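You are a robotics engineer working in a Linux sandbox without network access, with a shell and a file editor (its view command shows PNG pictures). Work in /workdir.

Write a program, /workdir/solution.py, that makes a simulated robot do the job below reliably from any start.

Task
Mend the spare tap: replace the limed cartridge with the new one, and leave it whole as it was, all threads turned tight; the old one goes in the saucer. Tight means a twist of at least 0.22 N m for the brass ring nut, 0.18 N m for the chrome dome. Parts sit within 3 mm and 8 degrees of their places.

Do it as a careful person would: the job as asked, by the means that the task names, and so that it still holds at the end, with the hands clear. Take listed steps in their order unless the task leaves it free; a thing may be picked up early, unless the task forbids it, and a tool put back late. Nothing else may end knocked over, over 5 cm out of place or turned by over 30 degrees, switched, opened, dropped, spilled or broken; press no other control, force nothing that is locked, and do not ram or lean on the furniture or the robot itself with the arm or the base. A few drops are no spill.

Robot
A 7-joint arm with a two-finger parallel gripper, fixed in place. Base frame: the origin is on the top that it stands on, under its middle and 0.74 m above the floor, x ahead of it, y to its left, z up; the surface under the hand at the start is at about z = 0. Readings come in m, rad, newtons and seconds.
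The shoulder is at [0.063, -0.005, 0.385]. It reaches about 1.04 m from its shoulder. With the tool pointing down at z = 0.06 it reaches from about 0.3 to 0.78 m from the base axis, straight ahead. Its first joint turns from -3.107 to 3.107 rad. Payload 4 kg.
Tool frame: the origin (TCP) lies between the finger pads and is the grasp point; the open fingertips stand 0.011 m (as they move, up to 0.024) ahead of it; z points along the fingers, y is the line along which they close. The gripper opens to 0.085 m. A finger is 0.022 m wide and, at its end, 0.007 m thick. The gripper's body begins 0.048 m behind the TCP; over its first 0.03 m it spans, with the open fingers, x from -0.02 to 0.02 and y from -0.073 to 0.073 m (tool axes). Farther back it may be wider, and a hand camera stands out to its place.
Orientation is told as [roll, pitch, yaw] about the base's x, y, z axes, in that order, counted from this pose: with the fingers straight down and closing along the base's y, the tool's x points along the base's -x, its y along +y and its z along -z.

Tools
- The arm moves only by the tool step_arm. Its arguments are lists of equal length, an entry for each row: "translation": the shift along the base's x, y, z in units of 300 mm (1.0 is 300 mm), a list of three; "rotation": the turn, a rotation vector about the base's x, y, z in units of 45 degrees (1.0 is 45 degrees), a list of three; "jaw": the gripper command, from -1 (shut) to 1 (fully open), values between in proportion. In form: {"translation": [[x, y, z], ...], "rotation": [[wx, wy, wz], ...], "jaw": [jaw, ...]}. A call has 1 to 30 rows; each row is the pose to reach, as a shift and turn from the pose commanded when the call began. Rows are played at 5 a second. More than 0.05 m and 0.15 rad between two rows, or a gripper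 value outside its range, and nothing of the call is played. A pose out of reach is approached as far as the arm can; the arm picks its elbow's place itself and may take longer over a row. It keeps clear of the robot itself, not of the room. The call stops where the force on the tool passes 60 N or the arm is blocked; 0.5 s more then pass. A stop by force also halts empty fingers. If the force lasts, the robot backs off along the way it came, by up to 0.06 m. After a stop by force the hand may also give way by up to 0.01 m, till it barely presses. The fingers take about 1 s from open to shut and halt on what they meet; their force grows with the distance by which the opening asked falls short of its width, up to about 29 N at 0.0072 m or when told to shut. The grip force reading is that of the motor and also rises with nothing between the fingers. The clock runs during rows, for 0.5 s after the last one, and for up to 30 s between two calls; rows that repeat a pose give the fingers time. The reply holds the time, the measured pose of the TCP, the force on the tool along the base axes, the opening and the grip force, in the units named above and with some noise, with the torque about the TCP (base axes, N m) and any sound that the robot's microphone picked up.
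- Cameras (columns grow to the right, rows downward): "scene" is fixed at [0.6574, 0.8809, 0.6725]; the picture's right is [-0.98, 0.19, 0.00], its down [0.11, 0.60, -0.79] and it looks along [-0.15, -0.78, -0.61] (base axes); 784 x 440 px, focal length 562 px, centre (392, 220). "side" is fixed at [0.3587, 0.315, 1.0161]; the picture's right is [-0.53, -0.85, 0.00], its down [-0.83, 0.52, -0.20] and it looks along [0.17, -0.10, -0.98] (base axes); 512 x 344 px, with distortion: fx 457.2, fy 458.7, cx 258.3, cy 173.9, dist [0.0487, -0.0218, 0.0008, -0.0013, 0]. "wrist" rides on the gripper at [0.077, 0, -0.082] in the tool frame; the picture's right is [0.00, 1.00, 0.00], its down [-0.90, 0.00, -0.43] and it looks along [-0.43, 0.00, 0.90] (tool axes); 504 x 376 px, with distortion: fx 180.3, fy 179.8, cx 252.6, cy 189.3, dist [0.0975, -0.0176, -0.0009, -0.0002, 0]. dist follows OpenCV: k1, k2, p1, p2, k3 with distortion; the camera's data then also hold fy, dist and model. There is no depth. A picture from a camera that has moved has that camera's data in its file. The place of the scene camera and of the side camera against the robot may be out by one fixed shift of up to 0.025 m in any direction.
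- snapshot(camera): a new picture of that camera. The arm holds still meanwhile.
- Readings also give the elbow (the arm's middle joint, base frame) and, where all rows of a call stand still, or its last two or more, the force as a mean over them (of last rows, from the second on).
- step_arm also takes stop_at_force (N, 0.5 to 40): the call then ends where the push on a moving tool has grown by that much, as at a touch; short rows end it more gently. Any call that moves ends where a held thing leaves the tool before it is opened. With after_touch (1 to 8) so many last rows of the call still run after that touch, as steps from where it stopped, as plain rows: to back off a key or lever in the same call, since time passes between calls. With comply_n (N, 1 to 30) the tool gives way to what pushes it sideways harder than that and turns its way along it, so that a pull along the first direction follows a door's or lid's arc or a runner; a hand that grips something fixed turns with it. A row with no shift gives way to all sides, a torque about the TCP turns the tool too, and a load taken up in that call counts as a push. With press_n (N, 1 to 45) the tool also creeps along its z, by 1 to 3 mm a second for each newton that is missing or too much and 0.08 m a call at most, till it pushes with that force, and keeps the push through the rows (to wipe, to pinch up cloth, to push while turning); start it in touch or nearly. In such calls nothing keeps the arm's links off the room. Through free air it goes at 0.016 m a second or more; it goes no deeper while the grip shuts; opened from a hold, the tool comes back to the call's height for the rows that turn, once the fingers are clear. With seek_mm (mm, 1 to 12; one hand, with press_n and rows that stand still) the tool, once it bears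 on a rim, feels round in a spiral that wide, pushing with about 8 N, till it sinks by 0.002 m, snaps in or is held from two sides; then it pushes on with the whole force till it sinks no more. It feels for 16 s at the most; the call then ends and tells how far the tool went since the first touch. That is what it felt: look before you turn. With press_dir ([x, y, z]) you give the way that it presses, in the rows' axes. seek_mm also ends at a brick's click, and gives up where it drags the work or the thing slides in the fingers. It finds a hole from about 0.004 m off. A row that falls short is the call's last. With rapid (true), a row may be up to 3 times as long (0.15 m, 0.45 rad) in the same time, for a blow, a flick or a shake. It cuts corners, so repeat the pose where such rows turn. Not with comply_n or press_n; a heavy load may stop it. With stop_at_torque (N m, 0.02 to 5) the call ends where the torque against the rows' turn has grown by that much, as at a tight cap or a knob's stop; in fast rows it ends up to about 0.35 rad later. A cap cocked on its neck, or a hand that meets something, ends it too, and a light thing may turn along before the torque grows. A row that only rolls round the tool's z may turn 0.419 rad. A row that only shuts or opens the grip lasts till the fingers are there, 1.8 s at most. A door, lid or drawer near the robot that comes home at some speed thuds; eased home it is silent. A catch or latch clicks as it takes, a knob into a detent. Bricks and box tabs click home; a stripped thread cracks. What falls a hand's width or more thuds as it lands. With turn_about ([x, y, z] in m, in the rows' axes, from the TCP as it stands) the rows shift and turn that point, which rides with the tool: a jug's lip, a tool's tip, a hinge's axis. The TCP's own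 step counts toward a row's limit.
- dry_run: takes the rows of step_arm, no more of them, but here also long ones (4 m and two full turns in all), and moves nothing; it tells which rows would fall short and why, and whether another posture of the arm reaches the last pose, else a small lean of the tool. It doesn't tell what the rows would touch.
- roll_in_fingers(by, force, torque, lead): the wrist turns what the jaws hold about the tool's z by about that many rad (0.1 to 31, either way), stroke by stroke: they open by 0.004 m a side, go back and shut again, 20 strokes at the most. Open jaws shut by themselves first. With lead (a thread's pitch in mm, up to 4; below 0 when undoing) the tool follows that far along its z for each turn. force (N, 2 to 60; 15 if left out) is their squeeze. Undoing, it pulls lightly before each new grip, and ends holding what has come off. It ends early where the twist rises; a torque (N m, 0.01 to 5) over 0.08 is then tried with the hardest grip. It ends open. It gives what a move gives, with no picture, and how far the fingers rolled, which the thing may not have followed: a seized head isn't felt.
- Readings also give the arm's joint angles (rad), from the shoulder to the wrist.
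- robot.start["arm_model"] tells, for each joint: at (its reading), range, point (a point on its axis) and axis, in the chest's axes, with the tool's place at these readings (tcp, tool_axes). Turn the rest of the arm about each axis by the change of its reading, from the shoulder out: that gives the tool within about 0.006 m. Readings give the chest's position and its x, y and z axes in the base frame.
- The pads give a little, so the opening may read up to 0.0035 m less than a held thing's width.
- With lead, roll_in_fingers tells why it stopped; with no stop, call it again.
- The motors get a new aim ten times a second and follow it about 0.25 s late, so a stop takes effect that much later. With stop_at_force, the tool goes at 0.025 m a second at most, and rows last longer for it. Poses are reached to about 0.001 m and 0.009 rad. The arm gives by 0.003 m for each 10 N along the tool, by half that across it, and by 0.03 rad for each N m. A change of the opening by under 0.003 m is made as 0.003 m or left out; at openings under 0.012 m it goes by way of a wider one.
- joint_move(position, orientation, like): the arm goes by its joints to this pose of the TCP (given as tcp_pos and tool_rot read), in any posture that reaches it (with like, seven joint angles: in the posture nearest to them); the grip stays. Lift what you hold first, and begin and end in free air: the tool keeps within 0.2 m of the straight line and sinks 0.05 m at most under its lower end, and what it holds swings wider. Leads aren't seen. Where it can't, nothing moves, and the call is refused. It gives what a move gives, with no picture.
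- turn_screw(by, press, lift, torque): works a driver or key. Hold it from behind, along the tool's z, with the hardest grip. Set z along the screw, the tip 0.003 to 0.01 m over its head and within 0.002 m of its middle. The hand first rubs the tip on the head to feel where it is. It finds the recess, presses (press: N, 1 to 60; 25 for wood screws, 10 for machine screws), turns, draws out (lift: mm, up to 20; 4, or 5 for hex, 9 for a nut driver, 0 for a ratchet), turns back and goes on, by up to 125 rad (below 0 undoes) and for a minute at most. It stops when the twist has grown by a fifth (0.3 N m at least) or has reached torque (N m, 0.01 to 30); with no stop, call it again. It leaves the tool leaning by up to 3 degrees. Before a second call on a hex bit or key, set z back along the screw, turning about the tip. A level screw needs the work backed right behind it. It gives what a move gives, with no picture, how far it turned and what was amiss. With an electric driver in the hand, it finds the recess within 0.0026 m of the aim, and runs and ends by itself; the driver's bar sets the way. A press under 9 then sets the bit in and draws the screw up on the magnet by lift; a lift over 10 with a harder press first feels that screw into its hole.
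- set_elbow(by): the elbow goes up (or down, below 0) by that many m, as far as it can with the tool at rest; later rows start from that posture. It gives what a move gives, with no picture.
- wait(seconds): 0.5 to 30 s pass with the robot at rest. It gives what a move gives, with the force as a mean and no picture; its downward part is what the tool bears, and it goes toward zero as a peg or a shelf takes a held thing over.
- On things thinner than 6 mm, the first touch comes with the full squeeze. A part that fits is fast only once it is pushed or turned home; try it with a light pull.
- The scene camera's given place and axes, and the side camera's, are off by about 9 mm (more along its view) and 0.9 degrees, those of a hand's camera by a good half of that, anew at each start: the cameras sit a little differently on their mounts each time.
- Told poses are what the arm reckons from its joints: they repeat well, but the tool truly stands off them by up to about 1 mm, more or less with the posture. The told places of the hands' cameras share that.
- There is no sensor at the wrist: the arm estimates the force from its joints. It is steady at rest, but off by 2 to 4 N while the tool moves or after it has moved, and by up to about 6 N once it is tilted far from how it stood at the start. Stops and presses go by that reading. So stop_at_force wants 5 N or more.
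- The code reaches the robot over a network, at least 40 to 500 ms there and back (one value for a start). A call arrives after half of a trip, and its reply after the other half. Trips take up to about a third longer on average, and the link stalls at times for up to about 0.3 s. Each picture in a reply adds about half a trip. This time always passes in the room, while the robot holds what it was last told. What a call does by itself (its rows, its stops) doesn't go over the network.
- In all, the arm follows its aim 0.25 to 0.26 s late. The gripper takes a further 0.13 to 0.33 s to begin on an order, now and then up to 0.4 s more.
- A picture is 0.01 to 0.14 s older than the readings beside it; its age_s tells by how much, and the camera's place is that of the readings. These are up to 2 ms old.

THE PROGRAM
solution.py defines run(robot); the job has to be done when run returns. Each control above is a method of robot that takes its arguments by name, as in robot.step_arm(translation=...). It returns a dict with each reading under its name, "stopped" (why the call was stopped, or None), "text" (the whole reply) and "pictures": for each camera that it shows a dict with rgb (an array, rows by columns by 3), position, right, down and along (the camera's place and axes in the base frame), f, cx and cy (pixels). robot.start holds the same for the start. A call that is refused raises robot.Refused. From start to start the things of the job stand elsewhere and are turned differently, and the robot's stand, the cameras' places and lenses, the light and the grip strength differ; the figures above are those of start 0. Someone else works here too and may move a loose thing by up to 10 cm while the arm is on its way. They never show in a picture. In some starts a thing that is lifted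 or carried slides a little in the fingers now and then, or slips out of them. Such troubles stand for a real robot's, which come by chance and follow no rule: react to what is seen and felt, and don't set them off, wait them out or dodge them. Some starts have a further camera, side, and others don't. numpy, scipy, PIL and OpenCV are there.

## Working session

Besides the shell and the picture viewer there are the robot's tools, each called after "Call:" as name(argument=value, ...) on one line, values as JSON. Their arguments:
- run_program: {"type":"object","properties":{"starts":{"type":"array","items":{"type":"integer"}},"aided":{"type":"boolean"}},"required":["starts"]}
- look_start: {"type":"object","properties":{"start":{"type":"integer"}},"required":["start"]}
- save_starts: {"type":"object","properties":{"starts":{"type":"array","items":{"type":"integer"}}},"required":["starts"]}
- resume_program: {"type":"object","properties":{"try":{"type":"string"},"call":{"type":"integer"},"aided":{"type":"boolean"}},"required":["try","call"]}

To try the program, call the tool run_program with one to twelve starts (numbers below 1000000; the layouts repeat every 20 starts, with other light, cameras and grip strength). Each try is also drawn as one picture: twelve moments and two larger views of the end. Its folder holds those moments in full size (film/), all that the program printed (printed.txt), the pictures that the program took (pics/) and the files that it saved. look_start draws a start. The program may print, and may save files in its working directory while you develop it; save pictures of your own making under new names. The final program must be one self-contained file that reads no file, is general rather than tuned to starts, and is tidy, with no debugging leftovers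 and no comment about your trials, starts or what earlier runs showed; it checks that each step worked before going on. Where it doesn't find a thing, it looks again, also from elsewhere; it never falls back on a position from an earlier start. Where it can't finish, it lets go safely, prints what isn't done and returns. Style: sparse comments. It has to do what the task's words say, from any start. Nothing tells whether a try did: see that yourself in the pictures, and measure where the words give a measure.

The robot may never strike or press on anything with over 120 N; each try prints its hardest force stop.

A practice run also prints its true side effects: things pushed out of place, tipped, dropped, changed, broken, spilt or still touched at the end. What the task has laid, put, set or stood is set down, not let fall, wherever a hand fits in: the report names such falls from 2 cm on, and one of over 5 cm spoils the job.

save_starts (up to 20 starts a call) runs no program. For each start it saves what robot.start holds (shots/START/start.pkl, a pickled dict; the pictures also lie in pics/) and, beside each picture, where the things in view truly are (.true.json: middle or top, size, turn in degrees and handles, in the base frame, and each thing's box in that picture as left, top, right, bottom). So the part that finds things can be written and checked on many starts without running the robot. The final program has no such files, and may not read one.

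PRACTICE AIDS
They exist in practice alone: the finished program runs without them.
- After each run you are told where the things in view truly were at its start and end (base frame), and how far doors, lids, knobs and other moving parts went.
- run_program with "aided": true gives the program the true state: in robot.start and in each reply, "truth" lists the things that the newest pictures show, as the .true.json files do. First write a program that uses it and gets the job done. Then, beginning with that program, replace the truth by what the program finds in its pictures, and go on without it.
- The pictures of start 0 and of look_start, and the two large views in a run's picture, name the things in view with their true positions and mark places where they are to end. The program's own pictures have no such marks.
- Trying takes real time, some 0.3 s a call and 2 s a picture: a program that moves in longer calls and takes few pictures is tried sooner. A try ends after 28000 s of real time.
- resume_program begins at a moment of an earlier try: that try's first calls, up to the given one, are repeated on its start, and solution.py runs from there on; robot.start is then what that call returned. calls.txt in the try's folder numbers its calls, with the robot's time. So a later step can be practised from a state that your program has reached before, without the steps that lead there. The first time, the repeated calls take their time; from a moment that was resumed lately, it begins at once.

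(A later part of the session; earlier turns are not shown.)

```bash
cd /workdir/runs; for n in 6 9 12; do echo == $n; grep -v "^jm\|^\[" 008_start$n/printed.txt | sed 's/rot \[[^]]*\] //; s/ t None//; s/T \[[^]]*\] //' | head -17 | cut -c1-190; done; echo; sed 's/rot \[[^]]*\] //; s/ t None//; s/T \[[^]]*\] //' 008_start8/printed.txt | grep "roll\|old\|down"| cut -c1-190
```

```text
== 6
{'nut': array([0.3679, 0.2243, 0.    ]), 'dome': array([0.4168, 0.3492, 0.    ]), 'lever': array([0.5609, 0.3985, 0.    ])}
grip t 40.3 [0.5126 0.1522 0.1811] F [0.61, 1.16, -1.09] gap 0.0421 q7 0.098  
None t 42.4 [0.5134 0.1522 0.1882] F [0.  0.9 0.7] gap 0.0421 q7 0.108  heard: pop
   T lever_lift chrome lever ((0.533, 0.183, 0.231), -124.0, 0) tcp [0.5128 0.1528 0.2389] gap 0.0421
   T lever_held chrome lever ((0.582, 0.428, 0.028), -124.0, 0) tcp [0.5615 0.3979 0.0357] gap 0.0421
down t 50.5 [0.5611 0.3984 0.0243] F [-0.9  1.1  2.4] gap 0.0421 q7 -0.068 stopped in row 2: the force on the tool changed by as much a 
   T lever_laid chrome lever ((0.582, 0.429, 0.016), -124.0, 0) tcp [0.5608 0.3982 0.0694] gap 0.0683
roll t 128.0 [0.513  0.1532 0.1469] F [-0.29, 0.58, 0.64] gap 0.0665 q7 2.798  fingers rolled: -12.409 // strokes: 6
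roll t 198.1 [0.5133 0.1519 0.151 ] F [-1.13, 0.38, 0.26] gap 0.0667 q7 1.155  fingers rolled: -7.47 // strokes: 7
roll t 263.3 [0.5134 0.1532 0.1559] F [0.86, -0.54, -1.08] gap 0.0672 q7 1.143  fingers rolled: -6.266 // strokes: 8
roll t 327.4 [0.5137 0.1524 0.1614] F [-0.18, 0.4, -0.36] gap 0.0672 q7 1.112 it turns too hard, or the strokes slip, at about 0.69 N m fingers rolled: -5.533 // strokes: 8
   T dome_off spare tap body ((0.538, 0.191, 0.067), -121.0, 0) tcp [0.5137 0.1524 0.1614] gap 0.0672
   T dome_off brass ring nut ((0.514, 0.151, 0.134), -121.0, 0) tcp [0.5137 0.1524 0.1614] gap 0.0672
   T dome_off chrome dome ((0.514, 0.151, 0.14), 52.0, 0) tcp [0.5137 0.1524 0.1614] gap 0.0672
   T dome_off limed cartridge ((0.513, 0.15, 0.139), -121.0, 0) tcp [0.5137 0.1524 0.1614] gap 0.0672
down t 336.0 [0.4169 0.3492 0.022 ] F [0.6 0.7 0.4] gap 0.0672 q7 -0.047  
roll t 411.5 [0.5137 0.151  0.1546] F [-1.18, 1.9, 0.92] gap 0.0676 q7 0.089  fingers rolled: -5.829 // strokes: 7
== 9
{'nut': array([0.3323, 0.3871, 0.    ]), 'dome': array([0.431 , 0.4864, 0.    ]), 'lever': array([0.2051, 0.3443, 0.    ])}
grip t 34.1 [0.4802 0.3234 0.182 ] F [0.57, -0.02, 0.65] gap 0.0419 q7 -0.899  
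None t 35.9 [0.4804 0.3235 0.1893] F [-1.3 -0.7 -0.5] gap 0.0419 q7 -0.892  heard: pop
   T lever_lift chrome lever ((0.515, 0.339, 0.231), -157.0, 0) tcp [0.4806 0.3241 0.2397] gap 0.0419
   T lever_held chrome lever ((0.239, 0.358, 0.028), -157.0, 0) tcp [0.2043 0.3437 0.037 ] gap 0.0419
down t 43.8 [0.2047 0.3437 0.0248] F [-0.7 -0.7  1.6] gap 0.0419 q7 -2.021 stopped in row 2: the force on the tool changed by as much a 
   T lever_laid chrome lever ((0.239, 0.358, 0.016), -157.0, 0) tcp [0.2049 0.3441 0.0702] gap 0.0678
roll t 125.3 [0.4811 0.3239 0.1496] F [-0.21, 0.79, 0.45] gap 0.0659 q7 2.84  fingers rolled: -13.282 // strokes: 6
roll t 157.9 [0.4824 0.3243 0.1502] F [0.0, 0.32, -0.2] gap 0.0669 q7 -0.07 it turns too hard, or the strokes slip, at about 1.25 N m fingers rolled: -0.716 // strokes: 3
   T dome_off chrome dome ((0.481, 0.324, 0.14), -119.0, 0) tcp [0.4824 0.3243 0.1502] gap 0.0669
down t 165.4 [0.4312 0.4869 0.0216] F [0.5 0.2 0.3] gap 0.0669 q7 -0.614  
roll t 249.8 [0.4808 0.3251 0.1548] F [0.86, 0.5, 1.08] gap 0.0669 q7 0.644 it turns too hard, or the strokes slip, at about 1.07 N m fingers rolled: -7.383 // strokes: 9
down t 258.1 [0.3322 0.3869 0.0185] F [0.7 1.2 0.6] gap 0.0669 q7 -0.656  
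grip t 270.6 [0.4727 0.32   0.1823] F [0.66, 1.34, 4.06] gap 0.009 q7 -0.689  
   T old_up spare tap body ((0.506, 0.335, 0.102), -157.0, 11) tcp [0.4728 0.3207 0.2263] gap 0.009
   T old_up brass ring nut ((0.476, 0.322, 0.177), -157.0, 11) tcp [0.4728 0.3207 0.2263] gap 0.009
   T old_up chrome dome ((0.477, 0.322, 0.183), -117.0, 11) tcp [0.4728 0.3207 0.2263] gap 0.009
== 12
{'nut': array([0.4292, 0.3477, 0.    ]), 'dome': array([0.5263, 0.4485, 0.    ]), 'lever': array([0.332 , 0.2469, 0.    ])}
grip t 37.8 [0.5794 0.2866 0.1817] F [0.72, 0.16, -0.65] gap 0.0421 q7 -1.127  
None t 40.1 [0.5788 0.2866 0.1888] F [ 0.3 -0.7 -0.3] gap 0.0421 q7 -1.124  heard: pop
   T lever_lift chrome lever ((0.612, 0.273, 0.231), 158.0, 0) tcp [0.5795 0.2867 0.2391] gap 0.0421
   T lever_held chrome lever ((0.365, 0.233, 0.028), 158.0, 0) tcp [0.3324 0.2463 0.0365] gap 0.0421
down t 49.0 [0.332  0.2464 0.0246] F [-1.2 -0.5  0.7] gap 0.0421 q7 -1.649 stopped in row 2: the force on the tool changed by as much a 
   T lever_laid chrome lever ((0.365, 0.233, 0.016), 158.0, 0) tcp [0.3326 0.247  0.0702] gap 0.068
roll t 128.6 [0.5783 0.2867 0.1541] F [-0.5  0.4 -1.4] gap 0.0529 q7 2.772 it has come off its thread and is still held fingers rolled: -13.631 // strokes: 6
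   T dome_off chrome dome ((0.578, 0.286, 0.145), -141.0, 0) tcp [0.5783 0.2867 0.1541] gap 0.0529
   T dome_lift chrome dome ((0.578, 0.287, 0.195), -141.0, 0) tcp [0.5778 0.2869 0.204 ] gap 0.0529
   T dome_held chrome dome ((0.527, 0.448, 0.03), -22.0, 0) tcp [0.5264 0.4482 0.0391] gap 0.0529
down t 143.4 [0.527  0.449  0.0277] F [-0.2 -0.6  1.4] gap 0.0529 q7 -1.155 stopped in row 2: the force on the tool changed by as much a 
   T dome_laid chrome dome ((0.527, 0.449, 0.019), -22.0, 0) tcp [0.5258 0.4484 0.0706] gap 0.0813
roll t 217.4 [0.5783 0.2873 0.1501] F [0.09, -0.44, -0.64] gap 0.0707 q7 2.779  fingers rolled: -13.614 // strokes: 5
roll t 281.6 [0.5781 0.2866 0.1528] F [-0.15, 0.3, 0.32] gap 0.0713 q7 1.047  fingers rolled: -7.47 // strokes: 5
roll t 365.5 [0.5773 0.2871 0.155 ] F [-0.91, -0.38, 0.36] gap 0.0716 q7 -0.644  fingers rolled: -7.435 // strokes: 9
roll t 440.9 [0.5768 0.2858 0.1601] F [-0.06, 0.01, -1.01] gap 0.0721 q7 2.779  fingers rolled: -10.315 // strokes: 8

down t 45.9 [0.2171 0.3381 0.0236] F [ 0.2 -0.7  0.2] gap 0.0421 q7 -1.73 stopped in row 2: the force on the tool changed by as much a 
roll t 124.9 [0.4894 0.2906 0.1526] F [-0.2  0.5 -3.3] gap 0.0528 q7 2.841 it has come off its thread and is still held fingers rolled: -13.456 // strokes: 6
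down t 138.0 [0.4564 0.4575 0.0288] F [ 0.1 -1.2  0.1] gap 0.0528 q7 -0.784 stopped in row 2: the force on the tool changed by as much a 
roll t 220.7 [0.4899 0.2908 0.1505] F [-1.68, -0.59, -1.04] gap 0.0707 q7 2.862  fingers rolled: -13.456 // strokes: 6
roll t 258.1 [0.4899 0.2905 0.1569] F [-1.2  0.  -0.7] gap 0.0476 q7 2.883 it has come off its thread and is still held fingers rolled: -6.283 // strokes: 3
down t 271.1 [0.3482 0.3683 0.0242] F [-0.7 -1.2 -0.6] gap 0.0476 q7 -0.745 stopped in row 2: the force on the tool changed by as much a 
   T old_up limed cartridge ((0.489, 0.291, 0.185), -171.0, 0) tcp [0.4802 0.2894 0.2263] gap 0.0091
   T old_far limed cartridge ((0.818, 0.401, 0.193), -152.0, 0) tcp [0.8107 0.3975 0.2347] gap 0.0088
   T old_held limed cartridge ((0.818, 0.401, 0.053), -152.0, 0) tcp [0.8096 0.3979 0.095 ] gap 0.0088
down t 290.8 [0.8113 0.3979 0.0797] F [-1.8 -0.7 -0.3] gap 0.0088 q7 -0.723 stopped in row 2: the force on the tool changed by as much a 
   T old_laid limed cartridge ((0.819, 0.402, 0.038), -152.0, 0) tcp [0.8116 0.3978 0.1297] gap 0.0299
roll t 411.4 [0.4894 0.2908 0.1482] F [-0.97, -0.08, -0.99] gap 0.0707 q7 -3.012  fingers rolled: 15.708 // strokes: 6
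roll t 450.7 [0.4898 0.2907 0.1472] F [0.43, -1.24, -0.75] gap 0.0707 q7 -0.634 the twist at the wrist rose to the torque asked for fingers rolled: 3.368 // strokes: 4
roll t 532.3 [0.4896 0.2907 0.1461] F [0.5, 0.03, -1.33] gap 0.0668 q7 -2.019 the twist at the wrist rose to the torque asked for fingers rolled: 11.903 // strokes: 6
```

```bash
cd /workdir; ls; ls dev runs; cat dev/lib1.py
```

```text
dev
pics
runs
shots
solution.py
start0
dev:
aided1.py
geo.py
lib0.py
lib1.py
mont.py

runs:
002_start0
003_start0
004_start0
005_start0
006_start0
007_start1
007_start11
007_start12
007_start13
007_start16
007_start18
007_start19
007_start5
008_start0
008_start10
008_start11
008_start12
008_start13
008_start2
008_start3
008_start4
008_start6
008_start7
008_start8
008_start9
import numpy as np, pickle, cv2, time
from scipy.spatial.transform import Rotation as Rot
np.set_printoptions(precision=4, suppress=True, linewidth=200)
R0 = np.diag([-1., 1, -1]); PI = np.pi; FLIP = np.diag([1., -1, -1])
Z = lambda z: np.array([0, 0, z])
U = lambda a: np.array([np.cos(a), np.sin(a), 0])
def wrap(a): return (a + PI) % (2 * PI) - PI
def Rz(a): return Rot.from_rotvec([0, 0, a]).as_matrix()
def az(p): return np.arctan2(p[1], p[0] - .06)
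def att(h, lean=0.): return Rz(h) @ Rot.from_rotvec([0, -lean, 0]).as_matrix() @ FLIP
class Arm:
    def __init__(s, robot):
        s.r = robot; s.n = 0; s.truth = {}; s.k = 0
        s.take(robot.start); s.sync(); s.jaw = 1. if s.o['gripper_force'] < 5 else -1.
    def take(s, o, name=None):
        s.o = o
        for t in o.get('truth', []) or []:
            old = s.truth.get(t['name']); s.truth[t['name']] = t
        if 'tcp_pos' in o:
            s.p = np.array(o['tcp_pos']); s.R = Rot.from_euler('xyz', o['tool_rot']).as_matrix() @ R0
            s.gap = o['finger_gap']; s.F = np.array(o['contact_force']); s.q = np.array(o['joint angles'])
            if name or extra(o): print(name, 't', o.get('time'), s.p, 'rot', o['tool_rot'], 'F', o.get('mean force', s.F), 'T', o.get('torque'), 'gap', s.gap, 'q7', s.q[6], (o.get('stopped') or '')[:60], extra(o))
        return o
    def sync(s): s.cp, s.cR = s.p.copy(), s.R.copy()
    def jm(s, p, h, lean=0.):
        R = att(h, lean); a = az(p)
        s.take(s.r.joint_move(position=list(map(float, p)), orientation=list(Rot.from_matrix(R @ R0).as_euler('xyz')), like=[a, .4, 0, 1.4, 0, 1.3, wrap(h - a)]), 'jm'); s.sync(); print(s.q)
    def go(s, p=None, h=None, lean=0., jaw=None, step=.045, rstep=.14, hold=1, name=None, turn=None, **kw):
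        p = s.cp if p is None else np.array(p, float)
        h0 = np.arctan2(s.cR[0, 1], -s.cR[1, 1])
        if jaw is not None: s.jaw = jaw
        if turn is None:
            turn = 0
            if h is not None:
                psi0 = s.q[6] + wrap(h0 - az(s.cp) - s.q[6])
                turn = wrap(h - az(p)) - psi0 + wrap(az(p) - az(s.cp))
        t0 = Rot.from_matrix(Rz(h0).T @ s.cR @ FLIP).as_rotvec(); t1 = np.array([0, -lean, 0])
        p0 = s.cp.copy(); d = p - p0
        if np.linalg.norm(d) < 1e-6 and np.linalg.norm(t0) + abs(lean) < 1e-6: rstep *= 2.8
        n = max(1, int(np.ceil(max(np.linalg.norm(d) / step, np.hypot(turn, np.linalg.norm(t1 - t0)) / rstep))))
        fr = [(i + 1) / n for i in range(n)] + [1.] * hold
        m = min(30, int(2.8 / (abs(turn) / n + 1e-9)))
        while fr:
            k = len(fr) if len(fr) <= m else min(m, len(fr) - hold - 1)
            part, fr = fr[:k], fr[k:]
            P = [p0 + d * f for f in part]; R = [Rz(h0 + turn * f) @ Rot.from_rotvec(t0 + (t1 - t0) * f).as_matrix() @ FLIP for f in part]
            o = s.r.step_arm(translation=[list((x - s.cp) / .3) for x in P], rotation=[list(Rot.from_matrix(x @ s.cR.T).as_rotvec() / (PI / 4)) for x in R], jaw=[s.jaw] * len(part), **kw)
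            s.take(o, name)
            if 'out of reach' in o['text'] or 'passed its limit' in o['text']: raise RuntimeError(o['text'])
            if o['stopped'] or 'press_n' in kw or 'comply_n' in kw:
                if o['stopped'] and 'stop_at_force' not in kw: print('STOP', o['stopped'])
                s.sync(); return o
            s.cp, s.cR = P[-1], R[-1]
        return o
    def snap(s, name, cam='wrist'):
        o = s.r.snapshot(camera=cam); s.take(o)
        pic = o['pictures'][cam]; s.seen = {t['name']: t for t in o.get('truth', [])}
        pickle.dump(dict(pic=pic, p=s.p, R=s.R, q=s.q, truth=dict(s.truth), seen=s.seen, gap=s.gap), open('%02d_%s.pkl' % (s.k, name), 'wb')); s.k += 1
        return pic
def extra(o):
    skip = ('time', 'tcp_pos', 'tool_rot', 'contact_force', 'torque:', 'finger_gap', 'gripper_force', 'joint', 'elbow', 'chest', 'stopped', 'mean force')
    return ' // '.join(l for l in o['text'].split('\n') if not l.startswith(skip) and l != o.get('stopped'))
def tr(a, *names):
    for k, t in a.truth.items():
        if any(n in k for n in names): print('    T', k, t.get('centre'), t['yaw'], t.get('tilt'), t.get('foot_top_z'), '' if k in a.seen else 'UNSEEN')
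def roll(a, **kw):
    o = a.r.roll_in_fingers(**kw); a.take(o, 'roll'); a.sync(); a.jaw = -1. if o['gripper_force'] > 5 else a.gap / .0425 - 1; return o
def xy(t): return np.array([*t.get('centre', t.get('top'))[:2], 0.])
```

```bash
cd /workdir; cat dev/aided1.py; cat dev/geo.py; cat dev/mont.py
```

```text
NAME = dict(lever='chrome lever', dome='chrome dome', nut='brass ring nut', old='limed cartridge', new='new cartridge', tap='spare tap body')
def run(robot):
    a = Arm(robot); T = a.truth
    last = {}
    def snap(name, cam='wrist'):
        a.snap(name, cam)
        for k, t in a.seen.items():
            s = (tuple(t.get('centre', t.get('top'))), t['yaw'], t.get('tilt'))
            o = last.get(k)
            if o and (np.linalg.norm(np.subtract(s[0], o[0])) > .0019 or abs(wrap(np.radians(s[1] - o[1]))) > .04 or s[2] != o[2]):
                print('   T', name, k, s, 'tcp', a.p, 'gap', a.gap, 't', a.o.get('time'))
            last[k] = s
    def tap():
        t = T[NAME['tap']]; y = np.radians(t['yaw'])
        k = [k for k in ('dome', 'old', 'new') if NAME[k] in a.seen and np.linalg.norm(xy(T[NAME[k]]) - xy(t) - .047 * U(y)) < .002 and .13 < T[NAME[k]]['centre'][2] < .14]
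        return np.mean([xy(t) + .0468 * U(y)] + [xy(T[NAME[k_]]) for k_ in k], 0), y
    def pos(k):
        t = T[NAME[k]]; y = np.radians(t['yaw'])
        return xy(t) + dict(lever=.0365, new=-.0012, old=-.0012).get(k, 0) * U(y), y
    p = a.p.copy(); p[2] = .45
    a.go(p)
    c, y = tap() if 0 else (xy(T['chrome dome']), 0); h = az(c)
    a.go(c + Z(.45) - .06 * U(h))
    a.jm(c + Z(.45) - .06 * U(h), h, .44); snap('v1')
    c, y = tap()
    a.go(c + Z(.30) - .03 * U(h), h); snap('k0')
    c, y = tap()
    a.go(c + Z(.215)); snap('k1')
    a.go(h=h + 2.1); snap('k2')
    a.go(c + Z(.28) - .06 * U(h + 2.1)); snap('k3')
    a.go(c + Z(.28) - .06 * U(h - 2.1), h - 2.1); snap('k4')
    a.go(c + Z(.215)); snap('k5')
    c, y = tap()
    u = xy(T['scrap']) - xy(T[NAME['new']]); u /= np.linalg.norm(u); f = np.array([-u[1], u[0], 0])
    cand = [c + f * d + u * e for d in (.15, .18, .21) for e in np.arange(-.3, .3, .02)]
    cand = [q for q in cand if .36 < np.hypot(q[0] - .06, q[1]) < .66]
    spots = []
    for q in sorted(cand, key=lambda q: np.linalg.norm(q - c)):
        if all(np.linalg.norm(q - s) > .125 for s in spots) and np.linalg.norm(q - c + .08 * U(y)) > .17 and np.linalg.norm(q - c) > .16: spots.append(q)
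    park = dict(zip(['nut', 'dome', 'lever'], spots)); print(park)
    G = dict(lever=.024, dome=.027, nut=.0235, new=.074, old=.074); SEAT = dict(lever=.157, dome=.118, nut=.124, new=.106, old=.106)
    OPEN = dict(lever=.6, dome=.9, nut=.8, new=-.3, old=-.3)
    def hl():
        h = y + PI
        return h if abs(wrap(h - az(c))) < 2 else y
    def look_tap(name, h):
        nonlocal c, y
        a.go(c + Z(.225 if 'new' not in name else .24) - .04 * U(h), h); snap(name); c, y = tap()
    def lay(k, h):
        a.go(a.cp + Z(.05)); snap(k + '_lift')
        a.go(np.array([*a.cp[:2], .22]))
        P = park[k]
        a.go(P + Z(.22), h); a.go(P + Z(G[k] + .012)); snap(k + '_held')
        a.go(P + Z(G[k] - .005), stop_at_force=5, name='down')
        a.go(jaw=OPEN[k], hold=3); a.go(P + Z(.07), jaw=OPEN[k]); snap(k + '_laid')
        a.go(P + Z(.22))
    def fetch(k, h):
        P, py = pos(k)
        a.go(np.array([*a.cp[:2], .22]), jaw=OPEN[k]); a.go(P + Z(.22) - .04 * U(h), h); snap(k + '_far')
        P, py = pos(k)
        a.go(P + Z(G[k] + .055) - .03 * U(h), h); snap(k + '_near'); P, py = pos(k)
        if k == 'new':
            h = min([py + i * PI / 2 for i in range(4)], key=lambda t: abs(wrap(t - np.arctan2(f[1], f[0]))))
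        if k == 'lever': h = py + PI if abs(wrap(py + PI - h)) < PI / 2 else py
        a.go(P + Z(G[k] + .045), h); snap(k + '_over'); P, py = pos(k)
        a.go(P + Z(G[k])); a.go(jaw=-1, hold=5, name='grip'); snap(k + '_grip')
        a.go(P + Z(G[k] + .04)); snap(k + '_up')
        a.go(P + Z(.24))
        return wrap(h - py)
    def fit(k, h):
        look_tap('tap_' + k, h)
        P, py = pos(k); off = P - a.p * [1, 1, 0]
        z = SEAT[k] + G[k]
        a.go(c - off + Z(z + .042)); snap(k + '_aim')
        a.go(c - off + Z(z + dict(lever=.02, dome=.03, nut=.03, new=.034)[k]))
        a.go(c - off + Z(z - .002), stop_at_force=8, name='in'); snap(k + '_in')
    h = hl()
    look_tap('tap0', h)
    a.go(c + Z(.215), jaw=OPEN['lever']); a.go(c + Z(.181)); a.go(jaw=-1, hold=5, name='grip'); snap('lever_grip0')
    a.go(a.cp + Z(.008), step=.002)
    lay('lever', h)
    for k in ('dome', 'nut'):
        look_tap('tap_' + k + '0', h)
        a.go(c + Z(.19), jaw=OPEN[k]); snap(k + '_over0'); a.go(c + Z(SEAT[k] + G[k]))
        for i in range(4):
            o = roll(a, by=-25, force=30, lead=-1.5)
            if o['stopped']: break
        snap(k + '_off')
        lay(k, h)
    look_tap('tap_old0', h)
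    S = xy(T['scrap']); r = np.hypot(S[0] - .06, S[1]); lean = .0 if r < .62 else .78
    def wrist(p, h, lean): return np.linalg.norm(p - .3095 * att(h, lean)[:, 2] - [.06, 0, .385])
    hs = sorted([y + i * PI / 2 for i in range(4)], key=lambda t: abs(wrap(t - az(c))))
    hs = [t for t in hs if wrist(c + Z(.18), t, lean) > .28]; ho = hs[0]
    g = lambda p, h: p - (.024 * np.sin(lean) - .011 * np.cos(lean)) * U(h) * (lean > 0) + Z(.075)
    a.go(g(c, ho) + Z(.106 + .04), ho, lean, jaw=-.3); snap('old_over')
    a.go(g(c, ho) + Z(.106), lean=lean); a.go(jaw=-1, lean=lean, hold=5, name='grip'); snap('old_grip')
    a.go(a.cp + Z(.045), lean=lean, step=.015); snap('old_up')
    S = xy(T['scrap']); hs = az(S)
    a.go(g(S, hs) + Z(.16), hs, lean); snap('old_far')
    S = xy(T['scrap'])
    a.go(g(S, hs) + Z(.02), hs, lean); snap('old_held')
    a.go(g(S, hs) + Z(-.003), lean=lean, stop_at_force=5, name='down')
    a.go(jaw=-.3, lean=lean, hold=3); a.go(a.cp + Z(.05), lean=lean); snap('old_laid')
    a.go(a.cp + Z(.12), lean=lean)
    look_tap('tap_empty', h)
    rel = fetch('new', az(xy(T[NAME['new']])))
    fit('new', y + rel)
    a.go(jaw=-.3, hold=3); a.go(a.cp + Z(.04)); snap('new_done')
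    for k, tq in (('nut', .3), ('dome', .25)):
        fetch(k, h); fit(k, h)
        for i in range(4):
            o = roll(a, by=25, force=30, lead=1.5, torque=tq)
            if o['stopped']: break
        a.go(jaw=1, hold=2); a.go(c + Z(.19)); snap(k + '_done')
    rel = fetch('lever', h); fit('lever', y + rel)
    a.go(c * [1, 1, 0] * 0 + a.cp - Z(.008), stop_at_force=20, name='press')
    a.go(jaw=1, hold=3); a.go(c + Z(.25)); snap('end'); tr(a, '')
import numpy as np, pickle, cv2, glob
from scipy.spatial.transform import Rotation as Rot
from scipy.optimize import least_squares
np.set_printoptions(precision=4, suppress=True, linewidth=200)
PI = np.pi
Z = lambda z: np.array([0, 0, z])
U = lambda a: np.array([np.cos(a), np.sin(a), 0])
def wrap(a): return (a + PI) % (2 * PI) - PI
def Rz(a): return Rot.from_rotvec([0, 0, a]).as_matrix()
class View:
    def __init__(s, pic, fix=None):
        s.rgb = pic['rgb']; s.pos0 = np.array(pic['position'], float)
        s.ax0 = Rot.from_matrix(np.array([pic['right'], pic['down'], pic['along']], float).T).as_matrix()
        s.f = np.array([pic['f'], pic.get('fy', pic['f'])]); s.c = np.array([pic['cx'], pic['cy']]) - .5
        s.k = np.array(pic['dist'] if pic.get('dist') is not None else np.zeros(5), float)
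        s.adjust(np.zeros(6) if fix is None else fix)
    def adjust(s, fix):
        s.pos = s.pos0 + s.ax0 @ fix[:3]; s.ax = s.ax0 @ Rot.from_rotvec(fix[3:6]).as_matrix()
    def warp(s, x, y):
        k1, k2, p1, p2, k3 = s.k; r = x * x + y * y; g = 1 + r * (k1 + r * (k2 + r * k3))
        return x * g + 2 * p1 * x * y + p2 * (r + 2 * x * x), y * g + p1 * (r + 2 * y * y) + 2 * p2 * x * y
    def px(s, P):
        q = (np.asarray(P) - s.pos) @ s.ax
        x, y = s.warp(q[..., 0] / q[..., 2], q[..., 1] / q[..., 2])
        return np.stack([x, y], -1) * s.f + s.c
    def ray(s, uv):
        t = (np.asarray(uv, float) - s.c) / s.f; x, y = t[..., 0].copy(), t[..., 1].copy()
        for _ in range(12):
            a, b = s.warp(x, y); x, y = x + .8 * (t[..., 0] - a), y + .8 * (t[..., 1] - b)
        return np.stack([x, y, np.ones_like(x)], -1) @ s.ax.T
    def at(s, uv, z):
        d = s.ray(uv); return s.pos + d * ((z - s.pos[2]) / d[..., 2])[..., None]
    def plan(s, c, half, res, img=None):
        g = np.arange(-half, half + res / 2, res); X, Y = np.meshgrid(g, g)
        uv = s.px(np.stack([X + c[0], Y + c[1], np.full_like(X, c[2])], -1)).astype(np.float32)
        return cv2.remap(s.rgb.astype(np.float32) if img is None else img, uv[..., 0], uv[..., 1], cv2.INTER_CUBIC), X + c[0], Y + c[1]
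def load(f):
    d = pickle.load(open(f, 'rb')); v = View(d['pic']); v.d = d; return v
def mark(v, c, half=.02):
    res = .0003
    im, X, Y = v.plan(c, half, res)
    L = np.log(np.clip(im, 0, 255) + 15); rb = L[..., 0] - L[..., 2]
    g = cv2.GaussianBlur(rb, (0, 0), .0012 / res)
    best = None
    for a in np.arange(0, 2 * PI, PI / 12):
        d = U(a)[:2] * .003 / res
        sh = lambda e, w=g: cv2.warpAffine(w, np.array([[1, 0, -e[0]], [0, 1, -e[1]]]), w.shape[::-1], borderMode=cv2.BORDER_REPLICATE)
        ring = np.array([sh(U(b)[:2] * .011 / res) for b in np.arange(0, 2 * PI, PI / 4)]) if best is None else ring
        sc = np.minimum(sh(d) - ring.max(0), ring.min(0) - sh(-d))
        i = np.unravel_index(sc.argmax(), sc.shape)
        if best is None or sc[i] > best[0]: best = sc[i], a, X[i], Y[i]
    sc, a, x, y = best
    r = np.hypot(X - x, Y - y); bg = np.median(rb[(r > .009) & (r < .012)])
    out = []
    for sg in (1, -1):
        w = sg * (rb - bg) * (r < .009); w = np.clip(w - .4 * w.max(), 0, None)
        out.append([(w * X).sum() / w.sum(), (w * Y).sum() / w.sum(), c[2]])
    out = np.array(out)
    return sc, out
def calib(views, c):
    uv = []
    for v in views:
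        v.adjust(np.zeros(6)); sc, m = mark(v, c); uv.append(v.px(m.mean(0)))
    def res(x):
        r = []
        for v, u in zip(views, uv):
            v.adjust(x[:6]); r.extend((v.px(x[6:9]) - u) / .3)
        return np.r_[r, x[:3] / .005, x[3:6] / .009, (x[8] - c[2]) / .0005]
    s = least_squares(res, np.r_[np.zeros(6), c], x_scale=.001)
    r = res(s.x)[:2 * len(views)] * .3
    return s.x, r, np.sqrt(np.diag(np.linalg.inv(s.jac.T @ s.jac)))
MOUNT = Rot.from_matrix(np.array([[0,1,0],[-0.9029,0,-0.4299],[-0.4299,0,0.9029]]).T).as_matrix(); TCAM = np.array([.077,0,-.082])
def retell(V):
    off = np.mean([v.pos0 - v.ax0 @ MOUNT.T @ TCAM - v.d['p'] for v in V], 0)
    for v in V: v.pos0 = v.pos0 - off
def circ(c, r, z, n=72):
    a = np.linspace(0, 2 * PI, n + 1); return np.array([c[0], c[1], 0]) + np.stack([r * np.cos(a), r * np.sin(a), z + 0 * a], -1)
def show(v, curves, centre, half=60, sc=6, gain=1.0, col=(0,255,0)):
    u = v.px(centre).round().astype(int); x0, y0 = u - half
    im = cv2.copyMakeBorder(v.rgb, 200, 200, 200, 200, 0)[y0 + 200:y0 + 200 + 2 * half, x0 + 200:x0 + 200 + 2 * half]
    im = cv2.resize(np.clip(im * float(gain), 0, 255).astype(np.uint8), None, fx=sc, fy=sc, interpolation=cv2.INTER_CUBIC)[:, :, ::-1].copy()
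    for cv in curves:
        for p in (v.px(cv) - [x0, y0] + .5) * sc - .5:
            cv2.circle(im, tuple(map(int, np.round(p))), 1, col, -1)
    return im
def tile(ims, cols, out='/tmp/a.png'):
    h = max(i.shape[0] for i in ims); w = max(i.shape[1] for i in ims)
    M = np.zeros((h * ((len(ims) + cols - 1) // cols), w * cols, 3), np.uint8)
    for k, i in enumerate(ims): M[k // cols * h:k // cols * h + i.shape[0], k % cols * w:k % cols * w + i.shape[1]] = i
    cv2.imwrite(out, M)
def poly(P, n=8):
    P = np.array(P, float); return np.concatenate([np.linspace(P[i], P[(i + 1) % len(P)], n, endpoint=False) for i in range(len(P))])
import sys, pickle, cv2, numpy as np
def load(f):
    if f.endswith('.pkl'): return pickle.load(open(f,'rb'))['pic']['rgb'][:,:,::-1].copy()
    return cv2.imread(f)
# usage: mont.py out cols scale crop(x0,y0,x1,y1 or -) files
out,cols,sc,crop=sys.argv[1],int(sys.argv[2]),float(sys.argv[3]),sys.argv[4]
ims=[]
for f in sys.argv[5:]:
    im=load(f)
    if crop!='-':
        x0,y0,x1,y1=map(int,crop.split(',')); im=im[y0:y1,x0:x1]
    im=cv2.resize(im,None,fx=sc,fy=sc,interpolation=cv2.INTER_CUBIC if sc>=1 else cv2.INTER_AREA)
    p=f.split('/'); cv2.putText(im,(p[-2][-8:]+'/' if len(p)>1 else '')+p[-1][:-4],(3,12),0,.4,(0,255,255),1); ims.append(im)
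h=max(i.shape[0] for i in ims); w=max(i.shape[1] for i in ims)
M=np.zeros((h*((len(ims)+cols-1)//cols),w*cols,3),np.uint8)
for k,i in enumerate(ims): M[k//cols*h:k//cols*h+i.shape[0],k%cols*w:k%cols*w+i.shape[1]]=i
cv2.imwrite(out,M)
```

```bash
cd /workdir; ls runs/008_start8; cat runs/008_start8/printed.txt | cut -c1-330 | head -120; python3 dev/mont.py /tmp/a.png 5 0.75 - $(ls runs/008_start8/*.pkl | head -25)
```

```text
00_v1.pkl
01_k0.pkl
02_k1.pkl
03_k2.pkl
04_k3.pkl
05_k4.pkl
06_k5.pkl
07_tap0.pkl
08_lever_grip0.pkl
09_lever_lift.pkl
10_lever_held.pkl
11_lever_laid.pkl
12_tap_dome0.pkl
13_dome_over0.pkl
14_dome_off.pkl
15_dome_lift.pkl
16_dome_held.pkl
17_dome_laid.pkl
18_tap_nut0.pkl
19_nut_over0.pkl
20_nut_off.pkl
21_nut_lift.pkl
22_nut_held.pkl
23_nut_laid.pkl
24_tap_old0.pkl
25_old_over.pkl
26_old_grip.pkl
27_old_up.pkl
28_old_far.pkl
29_old_held.pkl
30_old_laid.pkl
31_tap_empty.pkl
32_new_far.pkl
33_new_near.pkl
34_new_over.pkl
35_new_grip.pkl
36_new_up.pkl
37_tap_new.pkl
38_new_aim.pkl
39_new_in.pkl
40_new_done.pkl
41_nut_far.pkl
42_nut_near.pkl
43_nut_over.pkl
44_nut_grip.pkl
45_nut_up.pkl
46_tap_nut.pkl
47_nut_aim.pkl
48_nut_in.pkl
49_nut_done.pkl
50_dome_far.pkl
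51_dome_near.pkl
52_dome_over.pkl
53_dome_grip.pkl
54_dome_up.pkl
55_tap_dome.pkl
56_dome_aim.pkl
57_dome_in.pkl
58_dome_done.pkl
59_lever_far.pkl
60_lever_near.pkl
61_lever_over.pkl
62_lever_grip.pkl
63_lever_up.pkl
64_tap_lever.pkl
65_lever_aim.pkl
66_lever_in.pkl
67_end.pkl
calls.txt
film
film.png
pics
printed.txt
solution.py
jm t 10.7 [0.4402 0.2572 0.4504] rot [0.001, 0.442, -2.545] F [-1.7 -0.2 -1.1] T [0.11, -0.46, -0.07] gap 0.0853 q7 0.012  
[ 0.651  0.051  0.063  1.761 -0.007  0.89   0.012]
{'nut': array([0.3482, 0.3685, 0.    ]), 'dome': array([0.4563, 0.4575, 0.    ]), 'lever': array([0.2174, 0.3385, 0.    ])}
grip t 35.8 [0.4895 0.2908 0.1806] rot [0.002, 0.0, -2.984] F [-1.43, -0.57, 0.17] T [0.07, -0.25, 0.13] gap 0.0421 q7 -0.855  
None t 37.8 [0.49   0.2911 0.1885] rot [0.002, 0.0, -2.984] F [-0.6 -0.6 -2. ] T [0.15, -0.26, -0.06] gap 0.0421 q7 -0.846  heard: pop
   T lever_lift chrome lever ((0.526, 0.297, 0.232), -171.0, 0) tcp [0.4896 0.291  0.2389] gap 0.0421 t None
   T lever_held chrome lever ((0.254, 0.344, 0.028), -171.0, 0) tcp [0.2175 0.338  0.0359] gap 0.0421 t None
down t 45.9 [0.2171 0.3381 0.0236] rot [0.002, 0.0, -2.984] F [ 0.2 -0.7  0.2] T [-0.07, -0.14, 0.17] gap 0.0421 q7 -1.73 stopped in row 2: the force on the tool changed by as much a 
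   T lever_laid chrome lever ((0.253, 0.344, 0.016), -171.0, 0) tcp [0.2176 0.3379 0.0699] gap 0.0681 t None
roll t 124.9 [0.4894 0.2906 0.1526] rot [-0.002, -0.002, 1.033] F [-0.2  0.5 -3.3] T [-0.08, -0.13, 0.12] gap 0.0528 q7 2.841 it has come off its thread and is still held fingers rolled: -13.456 // strokes: 6
   T dome_off chrome dome ((0.49, 0.291, 0.145), -120.0, 0) tcp [0.4894 0.2906 0.1526] gap 0.0528 t None
   T dome_lift chrome dome ((0.489, 0.29, 0.195), -120.0, 0) tcp [0.489  0.2903 0.2038] gap 0.0528 t None
   T dome_held chrome dome ((0.456, 0.457, 0.029), 9.0, 0) tcp [0.4564 0.4574 0.0392] gap 0.0528 t None
down t 138.0 [0.4564 0.4575 0.0288] rot [-0.002, 0.0, -2.977] F [ 0.1 -1.2  0.1] T [-0.04, -0.22, 0.39] gap 0.0528 q7 -0.784 stopped in row 2: the force on the tool changed by as much a 
   T dome_laid chrome dome ((0.456, 0.458, 0.019), 9.0, 0) tcp [0.4562 0.458  0.07  ] gap 0.0811 t None
roll t 220.7 [0.4899 0.2908 0.1505] rot [0.0, -0.005, 1.021] F [-1.68, -0.59, -1.04] T [0.18, -0.35, 0.16] gap 0.0707 q7 2.862  fingers rolled: -13.456 // strokes: 6
roll t 258.1 [0.4899 0.2905 0.1569] rot [0.0, -0.002, 1.024] F [-1.2  0.  -0.7] T [0.05, -0.26, 0.11] gap 0.0476 q7 2.883 it has come off its thread and is still held fingers rolled: -6.283 // strokes: 3
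   T nut_off brass ring nut ((0.49, 0.291, 0.143), -122.0, 0) tcp [0.4899 0.2905 0.1569] gap 0.0476 t None
   T nut_lift brass ring nut ((0.49, 0.291, 0.193), -121.0, 0) tcp [0.4899 0.2905 0.2074] gap 0.0476 t None
   T nut_held brass ring nut ((0.348, 0.368, 0.021), 9.0, 0) tcp [0.348  0.3681 0.0359] gap 0.0476 t None
down t 271.1 [0.3482 0.3683 0.0242] rot [0.001, -0.003, -2.978] F [-0.7 -1.2 -0.6] T [0.14, -0.2, 0.15] gap 0.0476 q7 -0.745 stopped in row 2: the force on the tool changed by as much a 
   T nut_laid brass ring nut ((0.348, 0.368, 0.01), 9.0, 0) tcp [0.3485 0.3687 0.0702] gap 0.0767 t None
grip t 282.8 [0.4804 0.2889 0.1806] rot [0.002, 0.782, -2.985] F [-1.34, -0.72, -1.76] T [0.02, -0.42, 0.29] gap 0.0091 q7 -1.107  
   T old_up limed cartridge ((0.489, 0.291, 0.185), -171.0, 0) tcp [0.4802 0.2894 0.2263] gap 0.0091 t None
   T old_far limed cartridge ((0.818, 0.401, 0.193), -152.0, 0) tcp [0.8107 0.3975 0.2347] gap 0.0088 t None
   T old_held limed cartridge ((0.818, 0.401, 0.053), -152.0, 0) tcp [0.8096 0.3979 0.095 ] gap 0.0088 t None
down t 290.8 [0.8113 0.3979 0.0797] rot [0.0, 0.784, -2.655] F [-1.8 -0.7 -0.3] T [0.02, -0.41, 0.16] gap 0.0088 q7 -0.723 stopped in row 2: the force on the tool changed by as much a 
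   T old_laid limed cartridge ((0.819, 0.402, 0.038), -152.0, 0) tcp [0.8116 0.3978 0.1297] gap 0.0299 t None
grip t 311.5 [0.4329 0.0852 0.0737] rot [0.003, 0.003, -0.768] F [-1.68, -0.54, -1.91] T [-0.11, -0.53, 0.3] gap 0.0088 q7 1.054  
   T new_up new cartridge ((0.432, 0.084, 0.073), -134.0, 0) tcp [0.4326 0.0847 0.114 ] gap 0.0088 t None
   T tap_new new cartridge ((0.495, 0.251, 0.199), -171.0, 0) tcp [0.4961 0.251  0.2392] gap 0.0088 t None
   T new_aim new cartridge ((0.489, 0.29, 0.181), -171.0, 0) tcp [0.4895 0.2902 0.2214] gap 0.0088 t None
in t 320.4 [0.4899 0.2906 0.1795] rot [0.003, 0.003, -1.415] F [-2.4 -0.8  3.2] T [-0.05, -0.27, 0.34] gap 0.0088 q7 0.583  
   T new_in new cartridge ((0.489, 0.29, 0.139), -171.0, 0) tcp [0.4899 0.2906 0.1795] gap 0.0088 t None
grip t 335.7 [0.348  0.3679 0.0238] rot [0.002, 0.003, -2.983] F [-0.11, -0.92, -0.37] T [-0.01, 0.02, 0.14] gap 0.0476 q7 -1.175  
   T nut_up brass ring nut ((0.348, 0.367, 0.049), 9.0, 0) tcp [0.3479 0.3676 0.063 ] gap 0.0476 t None
   T tap_nut brass ring nut ((0.451, 0.284, 0.211), 9.0, 0) tcp [0.4507 0.2843 0.225 ] gap 0.0476 t None
   T nut_aim brass ring nut ((0.489, 0.291, 0.176), 9.0, 0) tcp [0.4894 0.2907 0.1891] gap 0.0476 t None
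in t 344.5 [0.4899 0.2906 0.1516] rot [0.002, 0.002, -2.983] F [-0.8 -1.8  1.2] T [0.18, -0.42, 0.16] gap 0.0476 q7 -0.745 stopped in row 2: the force on the tool changed by as much a 
   T nut_in brass ring nut ((0.49, 0.291, 0.138), 9.0, 0) tcp [0.4899 0.2906 0.1516] gap 0.0476 t None
roll t 411.4 [0.4894 0.2908 0.1482] rot [0.002, 0.005, 0.153] F [-0.97, -0.08, -0.99] T [0.04, -0.24, 0.16] gap 0.0707 q7 -3.012  fingers rolled: 15.708 // strokes: 6
roll t 450.7 [0.4898 0.2907 0.1472] rot [0.002, -0.009, 3.084] F [0.43, -1.24, -0.75] T [0.37, 0.16, 0.2] gap 0.0707 q7 -0.634 the twist at the wrist rose to the torque asked for fingers rolled: 3.368 // strokes: 4
   T nut_done brass ring nut ((0.49, 0.291, 0.134), -4.0, 0) tcp [0.4892 0.2903 0.1902] gap 0.0853 t None
grip t 462.7 [0.4558 0.4581 0.0272] rot [0.0, -0.001, -2.984] F [-0.16, -0.75, 0.02] T [0.06, -0.17, 0.12] gap 0.0528 q7 -0.714  
   T dome_up chrome dome ((0.457, 0.458, 0.059), 9.0, 0) tcp [0.456  0.4582 0.0676] gap 0.0528 t None
   T tap_dome chrome dome ((0.45, 0.284, 0.217), 9.0, 0) tcp [0.449  0.284  0.2248] gap 0.0528 t None
   T dome_aim chrome dome ((0.488, 0.29, 0.179), 9.0, 0) tcp [0.4875 0.2903 0.1867] gap 0.0528 t None
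in t 471.8 [0.4892 0.2907 0.1485] rot [0.002, 0.007, -2.983] F [2.4 0.4 0.4] T [0.17, -0.03, 0.09] gap 0.0528 q7 -0.461 stopped in row 2: the force on the tool changed by as much a 
   T dome_in chrome dome ((0.49, 0.291, 0.14), 9.0, 0) tcp [0.4892 0.2907 0.1485] gap 0.0528 t None
roll t 532.3 [0.4896 0.2907 0.1461] rot [-0.008, -0.004, 1.307] F [0.5, 0.03, -1.33] T [0.04, -0.23, 0.24] gap 0.0668 q7 -2.019 the twist at the wrist rose to the torque asked for fingers rolled: 11.903 // strokes: 6
   T dome_done chrome dome ((0.49, 0.291, 0.137), 14.0, 0) tcp [0.4892 0.2903 0.1904] gap 0.0853 t None
grip t 546.6 [0.2171 0.3382 0.024 ] rot [-0.002, 0.0, -2.983] F [-1.22, -0.07, 0.32] T [0.07, -0.28, 0.19] gap 0.0421 q7 -0.953  
   T lever_up chrome lever ((0.254, 0.344, 0.056), -171.0, 0) tcp [0.2176 0.3381 0.0639] gap 0.0421 t None
   T tap_lever chrome lever ((0.486, 0.29, 0.217), -171.0, 0) tcp [0.4493 0.2841 0.225 ] gap 0.0421 t None
   T lever_aim chrome lever ((0.526, 0.296, 0.215), -171.0, 0) tcp [0.4891 0.2905 0.2226] gap 0.0421 t None
in t 555.5 [0.489  0.2906 0.1821] rot [-0.002, 0.005, -2.982] F [-1.1  0.5  2.7] T [-0.18, -0.24, 0.11] gap 0.0421 q7 -0.401  
   T lever_in chrome lever ((0.526, 0.296, 0.175), -171.0, 0) tcp [0.489  0.2906 0.1821] gap 0.0421 t None
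press t 556.8 [0.4894 0.2907 0.1809] rot [-0.002, 0.005, -2.982] F [-4.7 -2.4 14.8] T [-0.04, -0.11, 0.01] gap 0.0421 q7 -0.401  heard: snap
   T end chrome lever ((0.526, 0.296, 0.173), -171.0, 0) tcp [0.4889 0.2907 0.2502] gap 0.0853 t None
    T spare tap body [0.536, 0.298, 0.067] -171.0 0 [0.0, 0.134] 
    T new cartridge [0.488, 0.29, 0.139] -171.0 0 [0.106, 0.172] 
    T chrome dome [0.49, 0.291, 0.137] 14.0 0 [0.118, 0.156] 
    T chrome lever [0.526, 0.296, 0.173] -171.0 0 [0.157, 0.189] 
    T scrap None -160.0 None None 
    T spare tap leaflet [0.713, 0.024, 0.133] -126.0 0 [0.0, 0.265] 
    T saucer [0.818, 0.402, 0.011] -160.0 0 [0.0, 0.022] 
    T brass ring nut [0.49, 0.291, 0.134] -4.0 0 [0.124, 0.143] UNSEEN
    T limed cartridge [0.819, 0.402, 0.038] -152.0 0 [0.005, 0.071] UNSEEN
```

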